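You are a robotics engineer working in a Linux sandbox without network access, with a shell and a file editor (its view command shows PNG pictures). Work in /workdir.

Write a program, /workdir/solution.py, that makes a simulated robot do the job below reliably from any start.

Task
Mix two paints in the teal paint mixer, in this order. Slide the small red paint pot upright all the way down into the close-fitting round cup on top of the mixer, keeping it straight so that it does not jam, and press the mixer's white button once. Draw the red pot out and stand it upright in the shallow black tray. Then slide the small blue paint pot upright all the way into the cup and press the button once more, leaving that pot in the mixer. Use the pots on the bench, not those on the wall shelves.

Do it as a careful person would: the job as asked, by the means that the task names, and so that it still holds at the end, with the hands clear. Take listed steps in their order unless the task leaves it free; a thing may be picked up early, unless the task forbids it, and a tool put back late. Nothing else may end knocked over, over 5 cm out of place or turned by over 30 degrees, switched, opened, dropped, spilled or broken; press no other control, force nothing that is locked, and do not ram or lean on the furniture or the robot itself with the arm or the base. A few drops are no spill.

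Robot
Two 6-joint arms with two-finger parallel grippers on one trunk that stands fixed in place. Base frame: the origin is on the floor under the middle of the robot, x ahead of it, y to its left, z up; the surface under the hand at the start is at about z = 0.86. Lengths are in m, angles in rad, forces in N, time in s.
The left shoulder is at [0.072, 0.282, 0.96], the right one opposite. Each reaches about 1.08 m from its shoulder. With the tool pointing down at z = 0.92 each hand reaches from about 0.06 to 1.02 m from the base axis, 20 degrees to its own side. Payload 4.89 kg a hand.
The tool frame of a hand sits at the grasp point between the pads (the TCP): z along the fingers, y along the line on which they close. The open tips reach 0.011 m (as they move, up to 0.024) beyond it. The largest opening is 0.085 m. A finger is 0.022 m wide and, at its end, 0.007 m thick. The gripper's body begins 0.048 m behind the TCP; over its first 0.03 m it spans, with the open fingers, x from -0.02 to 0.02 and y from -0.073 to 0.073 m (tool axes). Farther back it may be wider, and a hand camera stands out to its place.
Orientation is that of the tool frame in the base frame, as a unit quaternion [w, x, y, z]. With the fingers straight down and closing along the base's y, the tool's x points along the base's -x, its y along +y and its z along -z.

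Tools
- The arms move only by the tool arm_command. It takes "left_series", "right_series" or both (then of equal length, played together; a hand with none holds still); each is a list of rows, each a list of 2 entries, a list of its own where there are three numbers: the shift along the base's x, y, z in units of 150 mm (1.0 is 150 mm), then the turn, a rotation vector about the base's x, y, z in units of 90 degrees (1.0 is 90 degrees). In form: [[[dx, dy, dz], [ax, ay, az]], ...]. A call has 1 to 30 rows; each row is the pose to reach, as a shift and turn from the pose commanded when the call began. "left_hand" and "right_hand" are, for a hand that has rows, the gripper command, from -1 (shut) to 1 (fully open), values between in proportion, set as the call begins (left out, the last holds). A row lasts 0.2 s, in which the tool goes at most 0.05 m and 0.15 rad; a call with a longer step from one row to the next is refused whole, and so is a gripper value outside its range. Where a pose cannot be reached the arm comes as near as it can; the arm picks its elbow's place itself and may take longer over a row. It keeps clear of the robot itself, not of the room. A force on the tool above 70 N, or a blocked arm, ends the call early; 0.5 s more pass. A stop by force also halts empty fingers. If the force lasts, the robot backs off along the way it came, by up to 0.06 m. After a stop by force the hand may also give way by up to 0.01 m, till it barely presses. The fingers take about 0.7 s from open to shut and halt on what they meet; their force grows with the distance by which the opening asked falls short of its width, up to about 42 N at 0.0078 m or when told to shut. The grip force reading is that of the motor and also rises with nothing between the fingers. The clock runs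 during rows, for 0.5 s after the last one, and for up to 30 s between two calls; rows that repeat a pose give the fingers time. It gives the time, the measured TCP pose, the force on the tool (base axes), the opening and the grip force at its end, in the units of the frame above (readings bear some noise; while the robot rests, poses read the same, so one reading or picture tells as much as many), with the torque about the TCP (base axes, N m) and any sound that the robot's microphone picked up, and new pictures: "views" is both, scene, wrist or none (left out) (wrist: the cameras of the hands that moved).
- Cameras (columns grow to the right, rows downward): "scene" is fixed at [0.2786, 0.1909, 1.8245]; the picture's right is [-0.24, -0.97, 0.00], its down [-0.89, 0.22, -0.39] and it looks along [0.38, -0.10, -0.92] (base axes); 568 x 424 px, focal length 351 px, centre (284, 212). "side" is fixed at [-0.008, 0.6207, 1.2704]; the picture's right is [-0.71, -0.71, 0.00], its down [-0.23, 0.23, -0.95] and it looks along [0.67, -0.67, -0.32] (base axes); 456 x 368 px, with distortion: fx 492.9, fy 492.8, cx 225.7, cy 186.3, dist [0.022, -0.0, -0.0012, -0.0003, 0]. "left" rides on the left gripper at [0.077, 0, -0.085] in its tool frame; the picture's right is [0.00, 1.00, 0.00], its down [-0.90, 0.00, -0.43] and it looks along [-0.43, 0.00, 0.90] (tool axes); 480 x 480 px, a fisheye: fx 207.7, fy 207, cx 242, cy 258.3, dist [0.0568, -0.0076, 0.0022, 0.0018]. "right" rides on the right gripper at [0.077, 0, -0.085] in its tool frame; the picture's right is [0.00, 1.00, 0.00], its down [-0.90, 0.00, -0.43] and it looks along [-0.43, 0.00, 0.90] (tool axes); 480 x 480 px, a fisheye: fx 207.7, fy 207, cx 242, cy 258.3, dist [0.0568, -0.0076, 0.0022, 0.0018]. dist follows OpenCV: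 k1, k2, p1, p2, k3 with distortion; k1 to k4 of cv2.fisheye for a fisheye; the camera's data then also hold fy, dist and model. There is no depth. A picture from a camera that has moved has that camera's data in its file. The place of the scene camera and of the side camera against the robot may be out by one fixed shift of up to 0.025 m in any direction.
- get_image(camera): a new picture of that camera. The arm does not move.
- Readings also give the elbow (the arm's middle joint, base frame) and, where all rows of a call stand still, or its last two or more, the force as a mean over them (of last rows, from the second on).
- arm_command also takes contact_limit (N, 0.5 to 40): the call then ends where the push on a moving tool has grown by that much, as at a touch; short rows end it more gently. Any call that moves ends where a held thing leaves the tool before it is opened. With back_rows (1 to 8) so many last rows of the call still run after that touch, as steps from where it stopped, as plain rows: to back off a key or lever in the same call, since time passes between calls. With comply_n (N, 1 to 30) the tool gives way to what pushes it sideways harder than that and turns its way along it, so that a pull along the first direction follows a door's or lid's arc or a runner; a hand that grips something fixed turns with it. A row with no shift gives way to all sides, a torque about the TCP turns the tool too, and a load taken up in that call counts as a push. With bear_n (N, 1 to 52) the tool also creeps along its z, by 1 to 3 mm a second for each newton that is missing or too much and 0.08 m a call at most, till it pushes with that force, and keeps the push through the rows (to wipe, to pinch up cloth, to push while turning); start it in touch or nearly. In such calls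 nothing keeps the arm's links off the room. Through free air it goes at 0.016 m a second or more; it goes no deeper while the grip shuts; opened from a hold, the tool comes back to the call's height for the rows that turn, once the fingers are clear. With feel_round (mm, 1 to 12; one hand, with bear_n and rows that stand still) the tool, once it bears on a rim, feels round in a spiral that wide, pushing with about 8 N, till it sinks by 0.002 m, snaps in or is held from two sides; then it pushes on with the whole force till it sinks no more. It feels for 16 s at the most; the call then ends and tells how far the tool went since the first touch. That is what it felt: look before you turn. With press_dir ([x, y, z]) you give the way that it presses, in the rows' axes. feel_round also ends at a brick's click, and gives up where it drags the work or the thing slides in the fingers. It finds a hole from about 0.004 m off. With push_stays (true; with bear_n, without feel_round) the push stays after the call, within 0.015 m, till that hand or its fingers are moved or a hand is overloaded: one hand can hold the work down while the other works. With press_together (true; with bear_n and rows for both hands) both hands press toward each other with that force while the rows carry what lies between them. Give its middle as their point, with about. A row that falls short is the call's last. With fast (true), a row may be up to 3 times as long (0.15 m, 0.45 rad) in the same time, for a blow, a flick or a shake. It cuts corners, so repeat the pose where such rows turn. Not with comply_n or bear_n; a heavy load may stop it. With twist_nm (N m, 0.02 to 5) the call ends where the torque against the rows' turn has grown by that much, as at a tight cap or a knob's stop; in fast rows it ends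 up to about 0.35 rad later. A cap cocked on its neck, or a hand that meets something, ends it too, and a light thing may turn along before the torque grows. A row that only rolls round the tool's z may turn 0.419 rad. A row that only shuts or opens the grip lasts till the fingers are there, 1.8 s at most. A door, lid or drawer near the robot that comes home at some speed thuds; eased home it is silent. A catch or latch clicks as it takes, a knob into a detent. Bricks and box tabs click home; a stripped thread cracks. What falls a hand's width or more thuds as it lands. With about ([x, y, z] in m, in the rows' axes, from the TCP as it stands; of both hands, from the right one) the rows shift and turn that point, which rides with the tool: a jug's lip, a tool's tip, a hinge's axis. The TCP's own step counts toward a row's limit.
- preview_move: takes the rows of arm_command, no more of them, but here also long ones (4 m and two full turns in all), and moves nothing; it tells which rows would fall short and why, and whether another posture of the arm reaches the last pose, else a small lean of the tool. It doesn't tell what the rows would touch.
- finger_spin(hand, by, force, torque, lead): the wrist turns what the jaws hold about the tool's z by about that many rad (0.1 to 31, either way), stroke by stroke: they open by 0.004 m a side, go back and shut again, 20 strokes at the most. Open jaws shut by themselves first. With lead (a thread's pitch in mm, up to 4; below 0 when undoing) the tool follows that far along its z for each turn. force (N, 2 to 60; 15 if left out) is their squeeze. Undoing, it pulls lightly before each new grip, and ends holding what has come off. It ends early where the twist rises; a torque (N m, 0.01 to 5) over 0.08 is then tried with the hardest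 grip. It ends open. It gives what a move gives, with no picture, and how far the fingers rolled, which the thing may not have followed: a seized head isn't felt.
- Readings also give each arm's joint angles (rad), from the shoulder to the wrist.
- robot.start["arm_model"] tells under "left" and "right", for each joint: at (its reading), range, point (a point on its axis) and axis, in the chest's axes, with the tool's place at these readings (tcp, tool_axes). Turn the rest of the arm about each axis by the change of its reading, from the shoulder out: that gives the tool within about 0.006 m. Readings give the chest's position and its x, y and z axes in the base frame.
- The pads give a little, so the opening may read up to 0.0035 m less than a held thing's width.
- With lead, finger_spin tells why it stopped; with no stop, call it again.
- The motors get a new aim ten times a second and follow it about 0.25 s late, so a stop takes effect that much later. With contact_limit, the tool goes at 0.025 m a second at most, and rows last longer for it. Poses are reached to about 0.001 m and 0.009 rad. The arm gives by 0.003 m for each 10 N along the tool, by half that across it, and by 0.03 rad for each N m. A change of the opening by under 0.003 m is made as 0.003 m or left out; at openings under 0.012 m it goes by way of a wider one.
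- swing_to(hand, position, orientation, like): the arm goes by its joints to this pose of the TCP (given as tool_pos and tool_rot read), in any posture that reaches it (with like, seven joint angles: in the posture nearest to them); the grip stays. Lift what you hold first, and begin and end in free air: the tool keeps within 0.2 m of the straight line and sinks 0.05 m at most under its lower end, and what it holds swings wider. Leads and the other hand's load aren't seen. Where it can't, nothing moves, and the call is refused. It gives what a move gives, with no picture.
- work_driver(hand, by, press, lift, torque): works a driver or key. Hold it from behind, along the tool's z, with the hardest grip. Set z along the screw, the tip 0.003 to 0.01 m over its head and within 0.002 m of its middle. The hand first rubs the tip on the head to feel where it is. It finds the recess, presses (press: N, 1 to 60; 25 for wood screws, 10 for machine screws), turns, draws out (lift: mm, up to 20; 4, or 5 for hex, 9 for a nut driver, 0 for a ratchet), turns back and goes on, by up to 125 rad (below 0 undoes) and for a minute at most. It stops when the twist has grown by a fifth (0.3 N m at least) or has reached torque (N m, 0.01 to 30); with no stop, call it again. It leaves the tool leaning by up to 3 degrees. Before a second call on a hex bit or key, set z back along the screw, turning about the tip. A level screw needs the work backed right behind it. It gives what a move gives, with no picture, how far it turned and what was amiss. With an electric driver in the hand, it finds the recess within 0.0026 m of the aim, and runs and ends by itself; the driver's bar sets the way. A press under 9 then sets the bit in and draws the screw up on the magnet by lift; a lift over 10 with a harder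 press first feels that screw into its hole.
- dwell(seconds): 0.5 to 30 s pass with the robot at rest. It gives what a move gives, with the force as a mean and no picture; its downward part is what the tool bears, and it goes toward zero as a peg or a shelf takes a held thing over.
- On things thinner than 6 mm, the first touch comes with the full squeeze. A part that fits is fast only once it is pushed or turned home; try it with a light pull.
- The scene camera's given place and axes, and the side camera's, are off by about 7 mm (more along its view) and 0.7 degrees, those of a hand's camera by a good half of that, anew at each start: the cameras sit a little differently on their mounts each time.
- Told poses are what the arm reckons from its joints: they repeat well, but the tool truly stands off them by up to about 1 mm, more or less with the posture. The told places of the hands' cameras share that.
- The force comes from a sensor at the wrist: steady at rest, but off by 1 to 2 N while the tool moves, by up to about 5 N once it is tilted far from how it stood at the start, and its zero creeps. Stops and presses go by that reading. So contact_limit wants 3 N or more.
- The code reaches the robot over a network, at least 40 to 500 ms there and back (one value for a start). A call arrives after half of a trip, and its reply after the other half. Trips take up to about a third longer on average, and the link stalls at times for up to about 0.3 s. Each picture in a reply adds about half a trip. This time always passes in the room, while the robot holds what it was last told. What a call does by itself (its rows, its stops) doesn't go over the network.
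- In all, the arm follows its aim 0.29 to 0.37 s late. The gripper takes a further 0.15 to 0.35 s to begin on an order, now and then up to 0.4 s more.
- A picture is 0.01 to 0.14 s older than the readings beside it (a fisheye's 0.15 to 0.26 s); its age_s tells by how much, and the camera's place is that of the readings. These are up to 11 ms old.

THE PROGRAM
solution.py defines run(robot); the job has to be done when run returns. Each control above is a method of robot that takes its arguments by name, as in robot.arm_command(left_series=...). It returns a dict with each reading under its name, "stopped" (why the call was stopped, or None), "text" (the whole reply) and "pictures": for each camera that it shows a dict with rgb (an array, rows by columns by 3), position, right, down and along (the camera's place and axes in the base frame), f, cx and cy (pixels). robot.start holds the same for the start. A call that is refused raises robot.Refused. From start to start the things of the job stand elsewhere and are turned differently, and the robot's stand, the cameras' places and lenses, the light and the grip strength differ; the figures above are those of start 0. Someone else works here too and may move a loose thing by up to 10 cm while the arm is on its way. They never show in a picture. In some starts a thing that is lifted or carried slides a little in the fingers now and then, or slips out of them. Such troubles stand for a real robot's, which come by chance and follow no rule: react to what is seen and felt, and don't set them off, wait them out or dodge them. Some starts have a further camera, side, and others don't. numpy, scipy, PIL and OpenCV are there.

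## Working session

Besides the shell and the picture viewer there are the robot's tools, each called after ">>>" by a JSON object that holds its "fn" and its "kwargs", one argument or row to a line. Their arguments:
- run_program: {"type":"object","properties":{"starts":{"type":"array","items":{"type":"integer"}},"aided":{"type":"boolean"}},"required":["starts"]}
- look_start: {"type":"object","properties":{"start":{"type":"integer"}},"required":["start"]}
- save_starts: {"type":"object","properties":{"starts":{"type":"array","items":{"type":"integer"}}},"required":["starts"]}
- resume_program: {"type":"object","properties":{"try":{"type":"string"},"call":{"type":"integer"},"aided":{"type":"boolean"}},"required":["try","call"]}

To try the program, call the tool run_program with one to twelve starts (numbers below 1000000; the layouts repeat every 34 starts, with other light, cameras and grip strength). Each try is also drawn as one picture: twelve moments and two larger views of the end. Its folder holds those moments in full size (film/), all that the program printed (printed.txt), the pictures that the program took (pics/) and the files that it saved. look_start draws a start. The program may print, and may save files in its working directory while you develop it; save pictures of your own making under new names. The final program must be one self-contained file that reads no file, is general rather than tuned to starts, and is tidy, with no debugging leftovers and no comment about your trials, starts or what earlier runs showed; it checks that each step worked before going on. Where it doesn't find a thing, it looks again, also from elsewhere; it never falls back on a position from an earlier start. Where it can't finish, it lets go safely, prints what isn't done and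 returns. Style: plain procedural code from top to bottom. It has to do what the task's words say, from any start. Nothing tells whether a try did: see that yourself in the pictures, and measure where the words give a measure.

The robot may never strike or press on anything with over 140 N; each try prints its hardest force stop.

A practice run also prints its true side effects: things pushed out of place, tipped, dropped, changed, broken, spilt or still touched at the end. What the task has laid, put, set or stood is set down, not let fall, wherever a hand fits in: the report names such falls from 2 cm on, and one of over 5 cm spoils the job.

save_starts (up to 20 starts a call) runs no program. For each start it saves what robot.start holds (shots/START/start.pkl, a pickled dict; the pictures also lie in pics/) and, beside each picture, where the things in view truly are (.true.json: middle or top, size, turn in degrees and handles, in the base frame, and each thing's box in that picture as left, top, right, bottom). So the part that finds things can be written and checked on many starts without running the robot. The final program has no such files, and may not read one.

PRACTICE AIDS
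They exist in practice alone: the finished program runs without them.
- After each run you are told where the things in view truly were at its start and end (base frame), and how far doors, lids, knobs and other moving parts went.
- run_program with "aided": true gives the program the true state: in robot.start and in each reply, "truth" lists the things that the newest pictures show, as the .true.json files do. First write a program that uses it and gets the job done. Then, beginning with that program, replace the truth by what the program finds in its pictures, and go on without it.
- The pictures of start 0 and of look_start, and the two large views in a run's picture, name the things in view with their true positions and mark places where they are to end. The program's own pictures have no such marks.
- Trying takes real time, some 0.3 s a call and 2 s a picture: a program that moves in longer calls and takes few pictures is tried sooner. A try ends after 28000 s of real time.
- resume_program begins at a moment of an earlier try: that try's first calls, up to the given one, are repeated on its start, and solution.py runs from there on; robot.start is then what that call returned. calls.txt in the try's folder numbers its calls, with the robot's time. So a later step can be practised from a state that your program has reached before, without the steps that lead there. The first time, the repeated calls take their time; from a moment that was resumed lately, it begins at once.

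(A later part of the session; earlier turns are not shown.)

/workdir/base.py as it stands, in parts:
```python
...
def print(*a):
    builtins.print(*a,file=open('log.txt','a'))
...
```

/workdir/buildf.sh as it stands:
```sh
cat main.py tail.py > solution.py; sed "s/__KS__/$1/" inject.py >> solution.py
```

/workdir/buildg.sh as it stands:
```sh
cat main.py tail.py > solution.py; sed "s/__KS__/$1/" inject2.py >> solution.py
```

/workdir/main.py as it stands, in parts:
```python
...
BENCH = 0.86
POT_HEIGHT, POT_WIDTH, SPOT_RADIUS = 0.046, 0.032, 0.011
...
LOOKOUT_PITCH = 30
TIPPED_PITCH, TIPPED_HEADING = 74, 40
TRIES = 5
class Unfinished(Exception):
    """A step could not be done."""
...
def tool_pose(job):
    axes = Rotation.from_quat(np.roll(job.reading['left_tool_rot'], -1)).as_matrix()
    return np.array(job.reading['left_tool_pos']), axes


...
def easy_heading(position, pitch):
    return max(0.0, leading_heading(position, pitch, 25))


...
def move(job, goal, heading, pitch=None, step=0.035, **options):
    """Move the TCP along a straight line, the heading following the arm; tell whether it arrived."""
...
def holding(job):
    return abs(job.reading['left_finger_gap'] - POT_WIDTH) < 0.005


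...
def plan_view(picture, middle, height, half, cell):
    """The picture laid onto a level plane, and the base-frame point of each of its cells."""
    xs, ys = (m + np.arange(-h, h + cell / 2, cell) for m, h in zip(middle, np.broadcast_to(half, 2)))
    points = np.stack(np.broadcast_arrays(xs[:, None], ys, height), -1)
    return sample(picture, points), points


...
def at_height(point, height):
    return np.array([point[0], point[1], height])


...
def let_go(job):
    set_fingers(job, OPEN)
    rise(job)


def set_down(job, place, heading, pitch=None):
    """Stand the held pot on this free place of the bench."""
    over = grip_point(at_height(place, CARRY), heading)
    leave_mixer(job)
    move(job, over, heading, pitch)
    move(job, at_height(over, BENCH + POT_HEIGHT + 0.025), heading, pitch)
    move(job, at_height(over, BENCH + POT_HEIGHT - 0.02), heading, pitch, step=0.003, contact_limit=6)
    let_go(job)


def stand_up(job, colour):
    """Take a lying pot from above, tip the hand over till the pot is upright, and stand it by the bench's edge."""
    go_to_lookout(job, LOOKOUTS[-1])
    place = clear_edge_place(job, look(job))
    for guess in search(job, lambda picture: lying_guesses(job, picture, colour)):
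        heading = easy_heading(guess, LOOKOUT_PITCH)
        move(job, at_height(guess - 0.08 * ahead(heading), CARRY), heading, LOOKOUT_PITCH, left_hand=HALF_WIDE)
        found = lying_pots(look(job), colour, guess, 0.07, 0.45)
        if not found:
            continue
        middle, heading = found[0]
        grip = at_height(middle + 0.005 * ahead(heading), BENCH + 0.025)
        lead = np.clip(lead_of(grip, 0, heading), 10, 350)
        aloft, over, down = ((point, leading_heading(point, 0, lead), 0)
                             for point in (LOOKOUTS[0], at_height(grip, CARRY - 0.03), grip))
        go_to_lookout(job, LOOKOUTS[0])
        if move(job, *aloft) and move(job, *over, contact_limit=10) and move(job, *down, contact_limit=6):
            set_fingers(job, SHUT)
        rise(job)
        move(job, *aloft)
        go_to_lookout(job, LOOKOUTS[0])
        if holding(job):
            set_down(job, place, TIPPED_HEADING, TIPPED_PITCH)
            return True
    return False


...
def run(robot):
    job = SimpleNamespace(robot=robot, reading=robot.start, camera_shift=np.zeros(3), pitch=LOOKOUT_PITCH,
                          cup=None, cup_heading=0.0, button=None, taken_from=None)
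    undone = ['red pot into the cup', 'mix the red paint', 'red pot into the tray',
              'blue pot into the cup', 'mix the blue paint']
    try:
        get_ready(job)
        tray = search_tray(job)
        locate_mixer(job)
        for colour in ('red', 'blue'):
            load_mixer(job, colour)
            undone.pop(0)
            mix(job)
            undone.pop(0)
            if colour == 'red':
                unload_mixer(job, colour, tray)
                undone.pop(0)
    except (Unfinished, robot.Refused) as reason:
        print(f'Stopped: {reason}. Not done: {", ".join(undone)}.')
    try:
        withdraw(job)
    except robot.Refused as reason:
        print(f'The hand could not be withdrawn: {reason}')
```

```bash
cd /workdir && sed -n 320,386p main.py; cat inject.py inject2.py; ls runs | tail -20; cat rep.py; cat vis.py
```

```text
def lying_pots(picture, colour, middle=WORK_MIDDLE, half=WORK_HALF, least=0.3):
    """Middles of pots that lie on their side, each with the heading from its foot to its black lid."""
    cell, headings = 0.002, range(0, 360, 6)
    image, points = plan_view(picture, middle, BENCH + 0.022, half, cell)
    bright = np.clip(image[..., CHANNEL[colour]] / 0.2 - 1, 0, 1)
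    paint, dark = tint(image, colour) * bright, (1 - bright) * in_view(picture, points)
    scores = np.array([strip_mean(paint, heading, -0.006, 0.017, 0.016, cell)
                       * strip_mean(paint, heading, 0.005, 0.005, 0.015, cell)
                       * strip_mean(dark, heading, 0.018, 0.004, 0.015, cell) for heading in headings])
    scores *= np.clip(1 - 2 * band_mean(paint, 0.033, 0.04, cell), 0, 1)
    return [(place, headings[scores[:, (points == place).all(2)].argmax()])
            for place in peaks(scores.max(0), points, least)]


def lying_guesses(job, picture, colour):
    return [place for place, _ in lying_pots(picture, colour) if within_reach(job, place)]


def tray_guesses(picture, middle=WORK_MIDDLE, half=WORK_HALF):
    """Places where a dark square the size of the tray has light bench beside each side in view."""
    cell = 0.003
    image, points = plan_view(picture, middle, TRAY_RIM, half, cell)
    seen = in_view(picture, points)
    layers = np.float32(np.dstack([np.clip(image.max(2) / 0.8, 0, 1) * seen, seen]))
    contrast = []
    for heading in range(0, 360, 10):
        means = []
        for distance in (TRAY_HALF + 0.007, TRAY_HALF - 0.007):
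            total, share = cv2.split(strip_mean(layers, heading, distance, 0.005, 0.055, cell))
            means.append(np.where(share > 0.15, total / (share + 1e-6), np.nan))
        contrast.append(means[0] - means[1])
    sides = np.sort(np.reshape(contrast, (4, 9) + seen.shape), axis=0)
    return peaks(np.nan_to_num((2 * sides[0] + sides[1] + sides[2]) / 4).max(0), points, 0.45)


def clear_edge_place(job, picture):
    """A place by the bench's front edge, with bare bench round it and to its right, for the tipped hand."""
    image, points = plan_view(picture, (job.cup[0] - 0.5, 0.05), BENCH, (0.15, 0.3), 0.005)
    bare = image.min(2) > np.maximum(0.4, 0.75 * image.max(2))
    edge = np.argmax(bare.mean(1) > 0.5)
    room = np.convolve(bare[edge:edge + 22].mean(0), np.hanning(56), 'same')
    return points[edge + 10, room.argmax()] + [0, 0.04, 0]


def within_reach(job, place):
    """Whether this place lies in front of the machines and the hand can work there."""
    over = at_height(place, CARRY)
    return place[0] < job.cup[0] - 0.1 and elbow_bend(over, job.pitch, easy_heading(over, job.pitch)) > 0.1


def leave_mixer(job):
    """Rise, and where the hand is among the machines, go back out by the gate."""
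    rise(job)
    if job.cup is not None and tool_pose(job)[0][0] > gate(job)[0] + 0.01:
        move(job, gate(job), job.cup_heading)


def go_to_lookout(job, place):
    leave_mixer(job)
    pitch = job.pitch if holding(job) else LOOKOUT_PITCH
    move(job, place, easy_heading(place, pitch), pitch)


def search(job, guesses):
    """Look over the bench from one place after another, and yield each likely place of a thing."""
    for place in LOOKOUTS:
        go_to_lookout(job, place)

# ---- fault injection: let go of the pot during the k-th move made while holding
import zlib as _z
_KS=__KS__
_K=[None,0]
_plain=_Robot.__getattr__
def _faulty(s,n):
    g=_plain(s,n)
    if n!='arm_command': return g
    def h(**k):
        if _K[0] is None:
            _K[0]=_KS[_z.crc32(s.start['pictures']['scene']['rgb'].tobytes())%len(_KS)]; _log('FAULT plan',_K[0])
        rows=k.get('left_series')
        if rows and abs(s.last['left_finger_gap']-0.032)<0.004 and 'left_hand' not in k and np.linalg.norm(rows[-1][0])>0.3:
            _K[1]+=1
            if _K[1]==_K[0][0]:
                m=max(1,int(len(rows)*_K[0][1])); _log('FAULT now')
                if m>1:
                    g(left_series=rows[:m-1]); b=rows[m-2]
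                    rows=[[list(np.subtract(r[0],b[0])),list(np.subtract(r[1],b[1]))] for r in rows[m-1:]]
                g(left_series=rows[:4],left_hand=-0.1)
                return dict(g(left_series=[[[0,0,0],[0,0,0]]]*3,left_hand=-1),stopped='injected')
        return g(**k)
    return h
_Robot.__getattr__=_faulty

# ---- fault injection: tip the pot over in the k-th lift
import zlib as _z
_KS=__KS__
_K=[None,0]
_plain=_Robot.__getattr__
def _faulty(s,n):
    g=_plain(s,n)
    if n!='arm_command': return g
    def h(**k):
        if _K[0] is None:
            _K[0]=_KS[_z.crc32(s.start['pictures']['scene']['rgb'].tobytes())%len(_KS)]; _log('FAULT plan',_K[0])
        rows=k.get('left_series')
        if rows and abs(s.last['left_finger_gap']-0.032)<0.004 and 'left_hand' not in k and rows[-1][0][2]>0.6 and s.last['left_tool_pos'][2]<0.92:
            _K[1]+=1
            if _K[1]==_K[0][0]:
                _log('FAULT now')
                ax=Rotation.from_quat(np.roll(s.last['left_tool_rot'],-1)).as_matrix()
                tip,spin,up=_K[0][1:]
                R=lambda t:list((Rotation.from_rotvec(t*np.radians(spin)*UP)*Rotation.from_rotvec(t*np.radians(tip)*ax[:,1])).as_rotvec()/(np.pi/2))
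                g(left_series=[[[0,0,t*up/0.15],[0,0,0]] for t in (.33,.66,1)])
                g(left_series=[[[0,0,0],R(t)] for t in np.linspace(0,1,25)[1:]])
                g(left_series=[[[0,0,0],[0,0,0]]]*4,left_hand=0.1)
                g(left_series=[[[0,0,t*0.05/0.15],[0,0,0]] for t in (.33,.66,1)])
                return dict(g(left_series=[[[0,0,0],list(-t*np.array(R(1)))] for t in np.linspace(0,1,25)[1:]],left_hand=-1),stopped='injected')
        return g(**k)
    return h
_Robot.__getattr__=_faulty
012_start131
012_start132
012_start133
013_start1
013_start2
013_start3
013_start4
013_start5
013_start7
014_start10
014_start12
014_start13
014_start17
014_start8
014_start9
015_start10
015_start17
015_start2
015_start8
016_start10
import sys,glob,re,pickle,numpy as np,cv2
import main as M
from vis import show
ims=[]
for r in sorted(glob.glob('runs/'+sys.argv[1]+'*'),key=lambda r:int(r.split('start')[1])):
    L=open(r+'/log.txt').read().split('\n'); txt='\n'.join(L)
    n=lambda k:len(re.findall(r'^\s*'+k,txt,re.M))
    offs=[np.round(np.array(l.split('[')[1].split(']')[0].split(),float)*1000).astype(int) for l in L if '-> held_lid = [' in l]
    stops=[l.strip()[:150] for l in L if 'stopped' in l and 'changed by' not in l or 'thud' in l]
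    cl=[i for i,l in enumerate(L) if 'click' in l]
    print(r[5:],'pick',n('pick_from'),'grasp',n('grasp'),'lower',re.findall(r'-> lower = (\w)',txt),'none',len(re.findall('= None',txt)),'offz',[int(o[2]) for o in offs[::3]],'click F',[L[i].split('F [')[1].split(']')[0].split()[-1] for i in cl],'dwell',n(r'#\d+ dwell'),open(r+'/printed.txt').read().strip()[-300:],*stops)
    P=pickle.load(open(r+'/pics.pkl','rb'))
    btn=re.findall(r'find_button .* = \[(.*)\]',txt)
    if not btn: continue
    btn=np.array(btn[-1].split(),float); sh=np.array(re.findall(r'camera_shift = \[(.*)\]',txt)[0].split(),float)
    last=[i for i,p in enumerate(P) if p['gap']<0.002 and (i+1==len(P) or P[i+1]['gap']>0.002) and np.linalg.norm(p['pos']-btn)<0.05]
    for i in (last+[None,None])[:2]:
        if i is None: ims.append(np.zeros((101,121,3),np.uint8)); continue
        p=dict(P[i],image=P[i]['rgb']); im=M.plan_view(p,btn+[.02,-.02,0],0.921,(0.05,0.06),0.001)[0][::-1,::-1].copy()
        cv2.putText(im,r.split('start')[1],(2,14),0,0.5,(255,255,0),1); ims.append(im)
show(ims,min(8,len(ims)),gamma=.7)
import numpy as np, cv2, pickle
def project(pic,P):
    D=np.asarray(P,float)-pic['position']
    x,y,z=D@pic['right'],D@pic['down'],D@pic['along']
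    k=pic.get('dist'); 
    if pic.get('model')=='fisheye':
        r=np.hypot(x,y)+1e-12; t=np.arctan2(r,z); t2=t*t
        s=t*(1+t2*(k[0]+t2*(k[1]+t2*(k[2]+t2*k[3]))))/r
        u,v=x*s,y*s
    else:
        u,v=x/z,y/z
        if k is not None:
            r2=u*u+v*v; g=1+r2*(k[0]+r2*(k[1]+r2*k[4]))
            u,v=u*g+2*k[2]*u*v+k[3]*(r2+2*u*u), v*g+k[2]*(r2+2*v*v)+2*k[3]*u*v
    return np.stack([pic['cx']-0.5+pic['f']*u,pic['cy']-0.5+pic.get('fy',pic['f'])*v],-1)
def ortho(pic,c,z,half,res):
    n=int(round(half/res)); a=np.arange(-n,n+1)*res
    X,Y=np.meshgrid(c[0]-a,c[1]-a,indexing='ij')
    uv=project(pic,np.stack([X,Y,np.full_like(X,z)],-1)).astype(np.float32)
    return cv2.remap(pic['rgb'],uv[...,0],uv[...,1],cv2.INTER_CUBIC)
def show(ims,cols,out='v/m.png',gamma=1):
    ims=[(255*(i/255.)**gamma).astype(np.uint8) for i in ims]
    while len(ims)%cols: ims.append(ims[0]*0)
    cv2.imwrite(out,np.vstack([np.hstack(ims[i:i+cols]) for i in range(0,len(ims),cols)])[:,:,::-1])
def grid(im,res,step=0.01):
    im=im.copy(); n=im.shape[0]//2; k=int(round(step/res))
    for i in range(n%k,im.shape[0],k):
        for j in range(n%k,im.shape[0],k): cv2.circle(im,(j,i),1,(255,255,0),-1)
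    cv2.drawMarker(im,(n,n),(0,255,0),0,10); return im
```

```bash
cd /workdir && cp main.py main_v3pre.py && python - <<'E'
s=open('main.py').read()
s=s.replace("TIPPED_PITCH, TIPPED_HEADING = 74, 40","TIPPED_PITCH, TIPPED_HEADING = 74, 10")
s=s.replace('''    """A place by the bench's front edge, with bare bench round it and to its right, for the tipped hand."""
    image, points = plan_view(picture, (job.cup[0] - 0.5, 0.05), BENCH, (0.15, 0.3), 0.005)
    bare = image.min(2) > np.maximum(0.4, 0.75 * image.max(2))
    edge = np.argmax(bare.mean(1) > 0.5)
    room = np.convolve(bare[edge:edge + 22].mean(0), np.hanning(56), 'same')
    return points[edge + 10, room.argmax()] + [0, 0.04, 0]
''','''    """A place by the bench's front edge with bare bench round it, where the wrist can hang beyond the edge."""
    image, points = plan_view(picture, (job.cup[0] - 0.5, 0.05), BENCH, (0.15, 0.25), 0.005)
    bare = image.min(2) > np.maximum(0.4, 0.75 * image.max(2))
    edge = np.argmax(bare.mean(1) > 0.5)
    room = np.convolve(bare[edge:edge + 22].mean(0), np.hanning(45), 'same')
    return points[edge + 10, room.argmax()]
''')
s=s.replace('''    move(job, at_height(over, BENCH + POT_HEIGHT - 0.02), heading, pitch, step=0.003, contact_limit=6)
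    let_go(job)
''','''    move(job, at_height(over, BENCH + POT_HEIGHT - 0.02), heading, pitch, step=0.003, contact_limit=6)
    if holding(job) and tool_pose(job)[0][2] > BENCH + POT_HEIGHT + 0.023:
        raise Unfinished('the pot could not be brought down to the bench')
    let_go(job)
''')
s=s.replace('''    """Take a lying pot from above, tip the hand over till the pot is upright, and stand it by the bench's edge."""
''','''    """Take a lying pot from above, tip the hand over, and stand the pot by the bench's edge.

    Tells whether a lying pot was found.
    """
''')
s=s.replace('''            set_down(job, place, TIPPED_HEADING, TIPPED_PITCH)
            return True
''','''            job.taken_from = place, easy_heading(place, job.pitch)
            set_down(job, place, TIPPED_HEADING, TIPPED_PITCH)
        return True
''')
s=s.replace("    except robot.Refused as reason:\n        print(f'The hand","    except (Unfinished, robot.Refused) as reason:\n        print(f'The hand")
open('main.py','w').write(s)
E
sh buildg.sh "[(1,-55,0,0.035),(1,-55,70,0.035),(1,-55,140,0.035)]"
```

```text
(no output)
```

>>> {"fn": "run_program", "kwargs": {
  "starts": [8,17,2,10],
  "aided": true
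}}

```text
start 8: the program ran to its end; ended at 219 s after 151 calls; force stops 0; side effects: none; picture: runs/017_start8/film.png
truly, at the start (base frame, m): bright paint pot middle [0.736, -0.033, 0.883], turned 158.0 degrees; paint mixer cup top [0.985, 0.04, 0.926], turned -90.0 degrees; paint mixer shake button middle [0.915, 0.07, 0.923], slid to -0.0 (shut 0.0, open 0.002); badge tray inside top [0.523, -0.13, 0.863], turned 0.0 degrees; bright paint pot middle [0.586, 0.092, 0.883], turned 65.0 degrees; sponge middle [0.57, 0.43, 0.876]; raw robot casting middle [0.705, 0.26, 0.896], turned -90.0 degrees; raw dragon casting middle [0.705, 0.35, 0.913], turned -90.0 degrees; badge tray middle [0.523, -0.13, 0.87], turned 0.0 degrees; water jug middle [0.645, 0.57, 0.932], turned -90.0 degrees; badge press lever middle [0.848, -0.15, 1.191], turned to -0.0 degrees (shut 0.0, open 35.0)
truly, at the end (base frame, m): bright paint pot middle [0.523, -0.128, 0.887], turned 26.0 degrees; paint mixer cup top [0.985, 0.04, 0.926], turned 47.0 degrees; paint mixer shake button middle [0.915, 0.07, 0.923], slid to -0.0 (shut 0.0, open 0.002); badge tray inside top [0.523, -0.13, 0.863], turned 0.0 degrees; bright paint pot middle [0.985, 0.04, 0.949], turned -32.0 degrees; badge tray middle [0.523, -0.13, 0.87], turned 0.0 degrees; raw robot casting middle [0.705, 0.26, 0.896], turned -90.0 degrees; bright paint pot middle [0.738, 0.03, 0.883], turned 0.0 degrees; badge blank middle [0.638, -0.11, 0.862], turned -90.0 degrees; raw dragon casting middle [0.705, 0.35, 0.913], turned -90.0 degrees; sponge middle [0.57, 0.43, 0.876]; badge blank middle [0.638, -0.19, 0.862], turned -90.0 degrees
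truly, parts that move: paint mixer shake button slides from 0 (shut) to 2 (open) mm: -0 at the start, -0 to 2.5 on the way, -0 at the end; badge press lever turns from 0 (shut) to 35 (open) degrees: -0 at the start, -0 to -0 on the way, -0 at the end; badge press ram slides from 0 (shut) to 87 (open) mm: -0 at the start, -0 to -0 on the way, -0 at the end; curing box start button slides from 0 (shut) to 2 (open) mm: -0 at the start, -0 to -0 on the way, -0 at the end; paint mixer spinning cup turns from 0 (shut) to 360 (open) degrees: 0 at the start, -789.4 to 734.5 on the way, -497.3 at the end; curing box hood turns from 0 (shut) to 85 (open) degrees: -0 at the start, -0 to -0 on the way, -0 at the end; sleeve sealer dwell knob turns from 0 (shut) to 60 (open) degrees: 0 at the start, 0 to 0 on the way, 0 at the end

start 17: the program ran to its end; ended at 303 s after 186 calls; force stops 0; side effects: none; picture: runs/017_start17/film.png
truly, at the start (base frame, m): bright paint pot middle [0.386, -0.062, 0.883], turned 179.0 degrees; paint mixer cup top [0.885, -0.01, 0.926], turned -90.0 degrees; paint mixer shake button middle [0.815, 0.02, 0.923], slid to -0.0 (shut 0.0, open 0.002); badge tray inside top [0.47, -0.218, 0.863], turned 0.0 degrees; bright paint pot middle [0.396, 0.006, 0.883], turned -133.0 degrees; badge press lever middle [0.748, -0.2, 1.191], turned to -0.0 degrees (shut 0.0, open 35.0); badge tray middle [0.47, -0.218, 0.87], turned 0.0 degrees; badge press ram middle [0.77, -0.2, 1.043], slid to -0.0 (shut 0.0, open 0.087); badge blank middle [0.585, -0.198, 0.862], turned -90.0 degrees; badge blank middle [0.585, -0.278, 0.862], turned -90.0 degrees
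truly, at the end (base frame, m): bright paint pot middle [0.472, -0.215, 0.887], turned 90.0 degrees; paint mixer cup top [0.885, -0.01, 0.926], turned 11.0 degrees; paint mixer shake button middle [0.815, 0.02, 0.923], slid to -0.0 (shut 0.0, open 0.002); badge tray inside top [0.47, -0.218, 0.863], turned 0.0 degrees; bright paint pot middle [0.885, -0.011, 0.949], turned -55.0 degrees; raw robot casting middle [0.605, 0.21, 0.896], turned -90.0 degrees; raw dragon casting middle [0.605, 0.3, 0.913], turned -90.0 degrees; sponge middle [0.47, 0.38, 0.876]; bright paint pot middle [0.685, -0.058, 0.883], turned 0.0 degrees; curing box start button middle [0.72, 0.28, 0.903], slid to -0.0 (shut 0.0, open 0.002); night bus bagged disc middle [0.506, -0.549, 0.876], turned -86.0 degrees; slow tide bagged disc middle [0.505, -0.55, 0.865], turned -90.0 degrees; badge tray middle [0.47, -0.218, 0.87], turned 0.0 degrees; badge blank middle [0.585, -0.198, 0.862], turned -90.0 degrees; curing box hood middle [0.864, 0.21, 0.985], turned to -0.0 degrees (shut 0.0, open 85.0); badge press lever middle [0.748, -0.2, 1.191], turned to -0.0 degrees (shut 0.0, open 35.0)
truly, parts that move: paint mixer shake button slides from 0 (shut) to 2 (open) mm: -0 at the start, -0 to 2.5 on the way, -0 at the end; badge press lever turns from 0 (shut) to 35 (open) degrees: -0 at the start, -0 to -0 on the way, -0 at the end; badge press ram slides from 0 (shut) to 87 (open) mm: -0 at the start, -0 to -0 on the way, -0 at the end; curing box start button slides from 0 (shut) to 2 (open) mm: -0 at the start, -0 to -0 on the way, -0 at the end; paint mixer spinning cup turns from 0 (shut) to 360 (open) degrees: 0 at the start, -298.6 to 934.6 on the way, 259 at the end; curing box hood turns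 from 0 (shut) to 85 (open) degrees: -0 at the start, -0 to -0 on the way, -0 at the end; sleeve sealer dwell knob turns from 0 (shut) to 60 (open) degrees: 0 at the start, 0 to 0 on the way, 0 at the end; ultrasonic bath start button slides from 0 (shut) to 2 (open) mm: -0 at the start, -0 to -0 on the way, -0 at the end

start 2: the program ran to its end; ended at 370 s after 193 calls; force stops 0; side effects: none; picture: runs/017_start2/film.png
truly, at the start (base frame, m): bright paint pot middle [0.703, -0.048, 0.883], turned 115.0 degrees; paint mixer cup top [0.935, -0.01, 0.926], turned -90.0 degrees; paint mixer shake button middle [0.865, 0.02, 0.923], slid to -0.0 (shut 0.0, open 0.002); badge tray inside top [0.52, -0.125, 0.863], turned 0.0 degrees; bright paint pot middle [0.484, 0.08, 0.883], turned 63.0 degrees; badge press lever middle [0.798, -0.2, 1.191], turned to -0.0 degrees (shut 0.0, open 35.0); raw robot casting middle [0.655, 0.21, 0.896], turned -90.0 degrees; raw dragon casting middle [0.655, 0.3, 0.913], turned -90.0 degrees; sponge middle [0.52, 0.38, 0.876]; badge press ram middle [0.82, -0.2, 1.043], slid to -0.0 (shut 0.0, open 0.087); badge tray middle [0.52, -0.125, 0.87], turned 0.0 degrees; curing box start button middle [0.77, 0.28, 0.903], slid to -0.0 (shut 0.0, open 0.002); badge blank middle [0.635, -0.185, 0.862], turned -90.0 degrees; water jug middle [0.595, 0.52, 0.932], turned -90.0 degrees; badge blank middle [0.635, -0.105, 0.862], turned -90.0 degrees; bright paint pot middle [0.735, 0.035, 0.883], turned 0.0 degrees
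truly, at the end (base frame, m): bright paint pot middle [0.524, -0.125, 0.887], turned 54.0 degrees; paint mixer cup top [0.935, -0.01, 0.926], turned -148.0 degrees; paint mixer shake button middle [0.865, 0.02, 0.923], slid to -0.0 (shut 0.0, open 0.002); badge tray inside top [0.52, -0.125, 0.863], turned 0.0 degrees; bright paint pot middle [0.935, -0.009, 0.949], turned -108.0 degrees; raw robot casting middle [0.655, 0.21, 0.896], turned -90.0 degrees; raw dragon casting middle [0.655, 0.3, 0.913], turned -90.0 degrees; badge tray middle [0.52, -0.125, 0.87], turned 0.0 degrees; sponge middle [0.52, 0.38, 0.876]; bright paint pot middle [0.735, 0.035, 0.883], turned 0.0 degrees; badge blank middle [0.635, -0.105, 0.862], turned -90.0 degrees; curing box start button middle [0.77, 0.28, 0.903], slid to -0.0 (shut 0.0, open 0.002); badge blank middle [0.635, -0.185, 0.862], turned -90.0 degrees; night bus bagged disc middle [0.556, -0.549, 0.876], turned -86.0 degrees; slow tide bagged disc middle [0.555, -0.55, 0.865], turned -90.0 degrees
truly, parts that move: paint mixer shake button slides from 0 (shut) to 2 (open) mm: -0 at the start, -0 to 2.5 on the way, -0 at the end; badge press lever turns from 0 (shut) to 35 (open) degrees: -0 at the start, -0 to -0 on the way, -0 at the end; badge press ram slides from 0 (shut) to 87 (open) mm: -0 at the start, -0 to -0 on the way, -0 at the end; curing box start button slides from 0 (shut) to 2 (open) mm: -0 at the start, -0 to -0 on the way, -0 at the end; paint mixer spinning cup turns from 0 (shut) to 360 (open) degrees: 0 at the start, -1092.2 to 491.3 on the way, -662.1 at the end; curing box hood turns from 0 (shut) to 85 (open) degrees: -0 at the start, -0 to -0 on the way, -0 at the end; sleeve sealer dwell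 knob turns from 0 (shut) to 60 (open) degrees: 0 at the start, 0 to 0 on the way, 0 at the end

start 10: the program ran to its end; ended at 264 s after 152 calls; force stops 0; side effects: none; picture: runs/017_start10/film.png
truly, at the start (base frame, m): bright paint pot middle [0.395, 0.177, 0.883], turned 81.0 degrees; paint mixer cup top [0.885, -0.06, 0.926], turned -90.0 degrees; paint mixer shake button middle [0.815, -0.03, 0.923], slid to -0.0 (shut 0.0, open 0.002); badge tray inside top [0.47, -0.141, 0.863], turned 0.0 degrees; bright paint pot middle [0.501, 0.05, 0.883], turned 132.0 degrees; badge press lever middle [0.748, -0.25, 1.191], turned to -0.0 degrees (shut 0.0, open 35.0); badge press ram middle [0.77, -0.25, 1.043], slid to -0.0 (shut 0.0, open 0.087); badge blank middle [0.585, -0.201, 0.862], turned -90.0 degrees; badge tray middle [0.47, -0.141, 0.87], turned 0.0 degrees; badge blank middle [0.585, -0.121, 0.862], turned -90.0 degrees; raw dragon casting middle [0.605, 0.25, 0.913], turned -90.0 degrees; raw robot casting middle [0.605, 0.16, 0.896], turned -90.0 degrees; sponge middle [0.47, 0.33, 0.876]; curing box start button middle [0.72, 0.23, 0.903], slid to -0.0 (shut 0.0, open 0.002); water jug middle [0.545, 0.47, 0.932], turned -90.0 degrees; sleeve sealer dwell knob middle [0.7, -0.475, 0.919], turned to 0.0 degrees (shut 0.0, open 60.0)
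truly, at the end (base frame, m): bright paint pot middle [0.47, -0.141, 0.887], turned -26.0 degrees; paint mixer cup top [0.885, -0.06, 0.926], turned 85.0 degrees; paint mixer shake button middle [0.815, -0.03, 0.923], slid to -0.0 (shut 0.0, open 0.002); badge tray inside top [0.47, -0.141, 0.863], turned 0.0 degrees; bright paint pot middle [0.885, -0.061, 0.949], turned 165.0 degrees; raw robot casting middle [0.605, 0.16, 0.896], turned -90.0 degrees; raw dragon casting middle [0.605, 0.25, 0.913], turned -90.0 degrees; sponge middle [0.47, 0.33, 0.876]; bright paint pot middle [0.685, 0.019, 0.883], turned 0.0 degrees; curing box start button middle [0.72, 0.23, 0.903], slid to -0.0 (shut 0.0, open 0.002); badge tray middle [0.47, -0.141, 0.87], turned 0.0 degrees; badge blank middle [0.585, -0.121, 0.862], turned -90.0 degrees; night bus bagged disc middle [0.506, -0.599, 0.876], turned -86.0 degrees; water jug middle [0.545, 0.47, 0.932], turned -90.0 degrees; slow tide bagged disc middle [0.505, -0.6, 0.865], turned -90.0 degrees; curing box hood middle [0.864, 0.16, 0.985], turned to -0.0 degrees (shut 0.0, open 85.0)
truly, parts that move: paint mixer shake button slides from 0 (shut) to 2 (open) mm: -0 at the start, -0 to 2.5 on the way, -0 at the end; badge press lever turns from 0 (shut) to 35 (open) degrees: -0 at the start, -0 to -0 on the way, -0 at the end; badge press ram slides from 0 (shut) to 87 (open) mm: -0 at the start, -0 to -0 on the way, -0 at the end; curing box start button slides from 0 (shut) to 2 (open) mm: -0 at the start, -0 to -0 on the way, -0 at the end; sleeve sealer dwell knob turns from 0 (shut) to 60 (open) degrees: 0 at the start, 0 to 0 on the way, 0 at the end; curing box hood turns from 0 (shut) to 85 (open) degrees: -0 at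 the start, -0 to -0 on the way, -0 at the end; ultrasonic bath start button slides from 0 (shut) to 2 (open) mm: -0 at the start, -0 to -0 on the way, -0 at the end; paint mixer spinning cup turns from 0 (shut) to 360 (open) degrees: 0 at the start, -1698.4 to 78.6 on the way, -1255.4 at the end
```

```bash
cd /workdir && for s in 8 17 2 10; do echo == $s; grep -E "FAULT|stand_up|set_down|lying_pots|clear_edge|stopped|thud|pick_from|Stop" runs/017_start$s/log.txt | cut -c1-170; done
```

```text
== 8
 FAULT plan (1, -55, 0, 0.035)
  pick_from_bench red
    FAULT now
  -> pick_from_bench = True
   #59 arm_c t 97.0 [0.9784, 0.0406, 0.9706] F [2.5, 0.2, 3.6] gap 0.0324 stopped in row 14 (left hand): the force on the tool changed by as much as was asked; the 
   #100 arm_c t 150.5 [0.5166, -0.1277, 0.9077] F [2.5, 0.1, 3.6] gap 0.0329 stopped in row 14 (left hand): the force on the tool changed by as much as was asked; the 
  pick_from_bench blue
  -> pick_from_bench = True
   #125 arm_c t 185.2 [0.9784, 0.0407, 0.9699] F [1.9, 1.0, 3.3] gap 0.0329 stopped in row 14 (left hand): the force on the tool changed by as much as was asked; the 
== 17
 FAULT plan (1, -55, 140, 0.035)
  pick_from_bench red
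    FAULT now
  -> pick_from_bench = False
  pick_from_mixer red
  -> pick_from_mixer = False
  stand_up red
   -> clear_edge_place . = [0.4104 0.13   0.86  ]
   -> lying_pots red = []
   -> lying_pots red = [(array([ 0.366, -0.084,  0.882]), 186)]
   -> lying_pots red [ 0.366 -0.084  0.882] = [(array([ 0.374, -0.064,  0.882]), 180)]
   set_down [0.4104 0.13   0.86  ] 10 74
    #70 arm_c t 150.8 [0.4036, 0.1287, 0.8904] F [0.0, -2.0, -0.3] gap 0.0316 stopped in row 17 (left hand): the force on the tool changed by as much as was asked; the 
  -> stand_up = True
  pick_from_bench red
  -> pick_from_bench = True
   #91 arm_c t 182.4 [0.8771, -0.0091, 0.9701] F [0.1, -1.8, 0.0] gap 0.0324 stopped in row 13 (left hand): the force on the tool changed by as much as was asked; the 
   #133 arm_c t 232.2 [0.466, -0.2145, 0.9082] F [-0.8, -1.1, -0.7] gap 0.0327 stopped in row 14 (left hand): the force on the tool changed by as much as was asked; the 
  pick_from_bench blue
  -> pick_from_bench = True
   #158 arm_c t 269.9 [0.8775, -0.009, 0.9707] F [0.3, -0.7, -0.2] gap 0.0321 stopped in row 14 (left hand): the force on the tool changed by as much as was asked; the 
== 2
 FAULT plan (1, -55, 0, 0.035)
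  pick_from_bench red
    FAULT now
  -> pick_from_bench = True
  #46 arm_c t 90.0 [0.7358, -0.0099, 1.0263] F [-1.9, 2.3, -0.3] gap 0.0 heard: thud stopped in row 4 (left hand): the held thing left the tool; the commanded pose is now
  pick_from_bench red
  -> pick_from_bench = False
  pick_from_mixer red
  -> pick_from_mixer = False
  stand_up red
   -> clear_edge_place . = [0.4551 0.2    0.86  ]
   -> lying_pots red = [(array([ 0.7  , -0.006,  0.882]), 174)]
   -> lying_pots red [ 0.7   -0.006  0.882] = [(array([ 0.696, -0.008,  0.882]), 168)]
   set_down [0.4551 0.2    0.86  ] 10 74
    #80 arm_c t 188.4 [0.4485, 0.1985, 0.889] F [-0.8, 2.6, 1.5] gap 0.0305 stopped in row 17 (left hand): the force on the tool changed by as much as was asked; the 
  -> stand_up = True
  pick_from_bench red
  -> pick_from_bench = True
   #102 arm_c t 228.1 [0.9294, -0.0113, 0.9745] F [-1.8, 2.0, 0.3] gap 0.0315 stopped in row 13 (left hand): the force on the tool changed by as much as was asked; the 
   #142 arm_c t 289.3 [0.5177, -0.1256, 0.9078] F [-2.2, 1.4, 0.8] gap 0.0325 stopped in row 13 (left hand): the force on the tool changed by as much as was asked; the 
  pick_from_bench blue
  -> pick_from_bench = True
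   #167 arm_c t 330.6 [0.9283, -0.0108, 0.9716] F [-2.0, 1.2, 0.6] gap 0.0325 stopped in row 14 (left hand): the force on the tool changed by as much as was asked; the 
== 10
 FAULT plan (1, -55, 140, 0.035)
  pick_from_bench red
    FAULT now
  -> pick_from_bench = True
   #53 arm_c t 108.7 [0.8778, -0.0594, 0.969] F [-0.2, 0.2, 2.2] gap 0.0324 stopped in row 14 (left hand): the force on the tool changed by as much as was asked; the 
   #94 arm_c t 171.6 [0.4621, -0.1401, 0.9089] F [-0.1, 0.9, 1.4] gap 0.0327 stopped in row 14 (left hand): the force on the tool changed by as much as was asked; the 
  pick_from_bench blue
  -> pick_from_bench = True
   #125 arm_c t 222.8 [0.8773, -0.0598, 0.97] F [0.2, 0.6, 1.8] gap 0.0327 stopped in row 14 (left hand): the force on the tool changed by as much as was asked; the 
```

```bash
cd /workdir && sh buildf.sh "[(3,0.7),(3,1.0),(4,0.9),(5,0.4),(6,0.6),(7,0.8),(10,0.8),(9,0.5)]"
```

```text
(no output)
```

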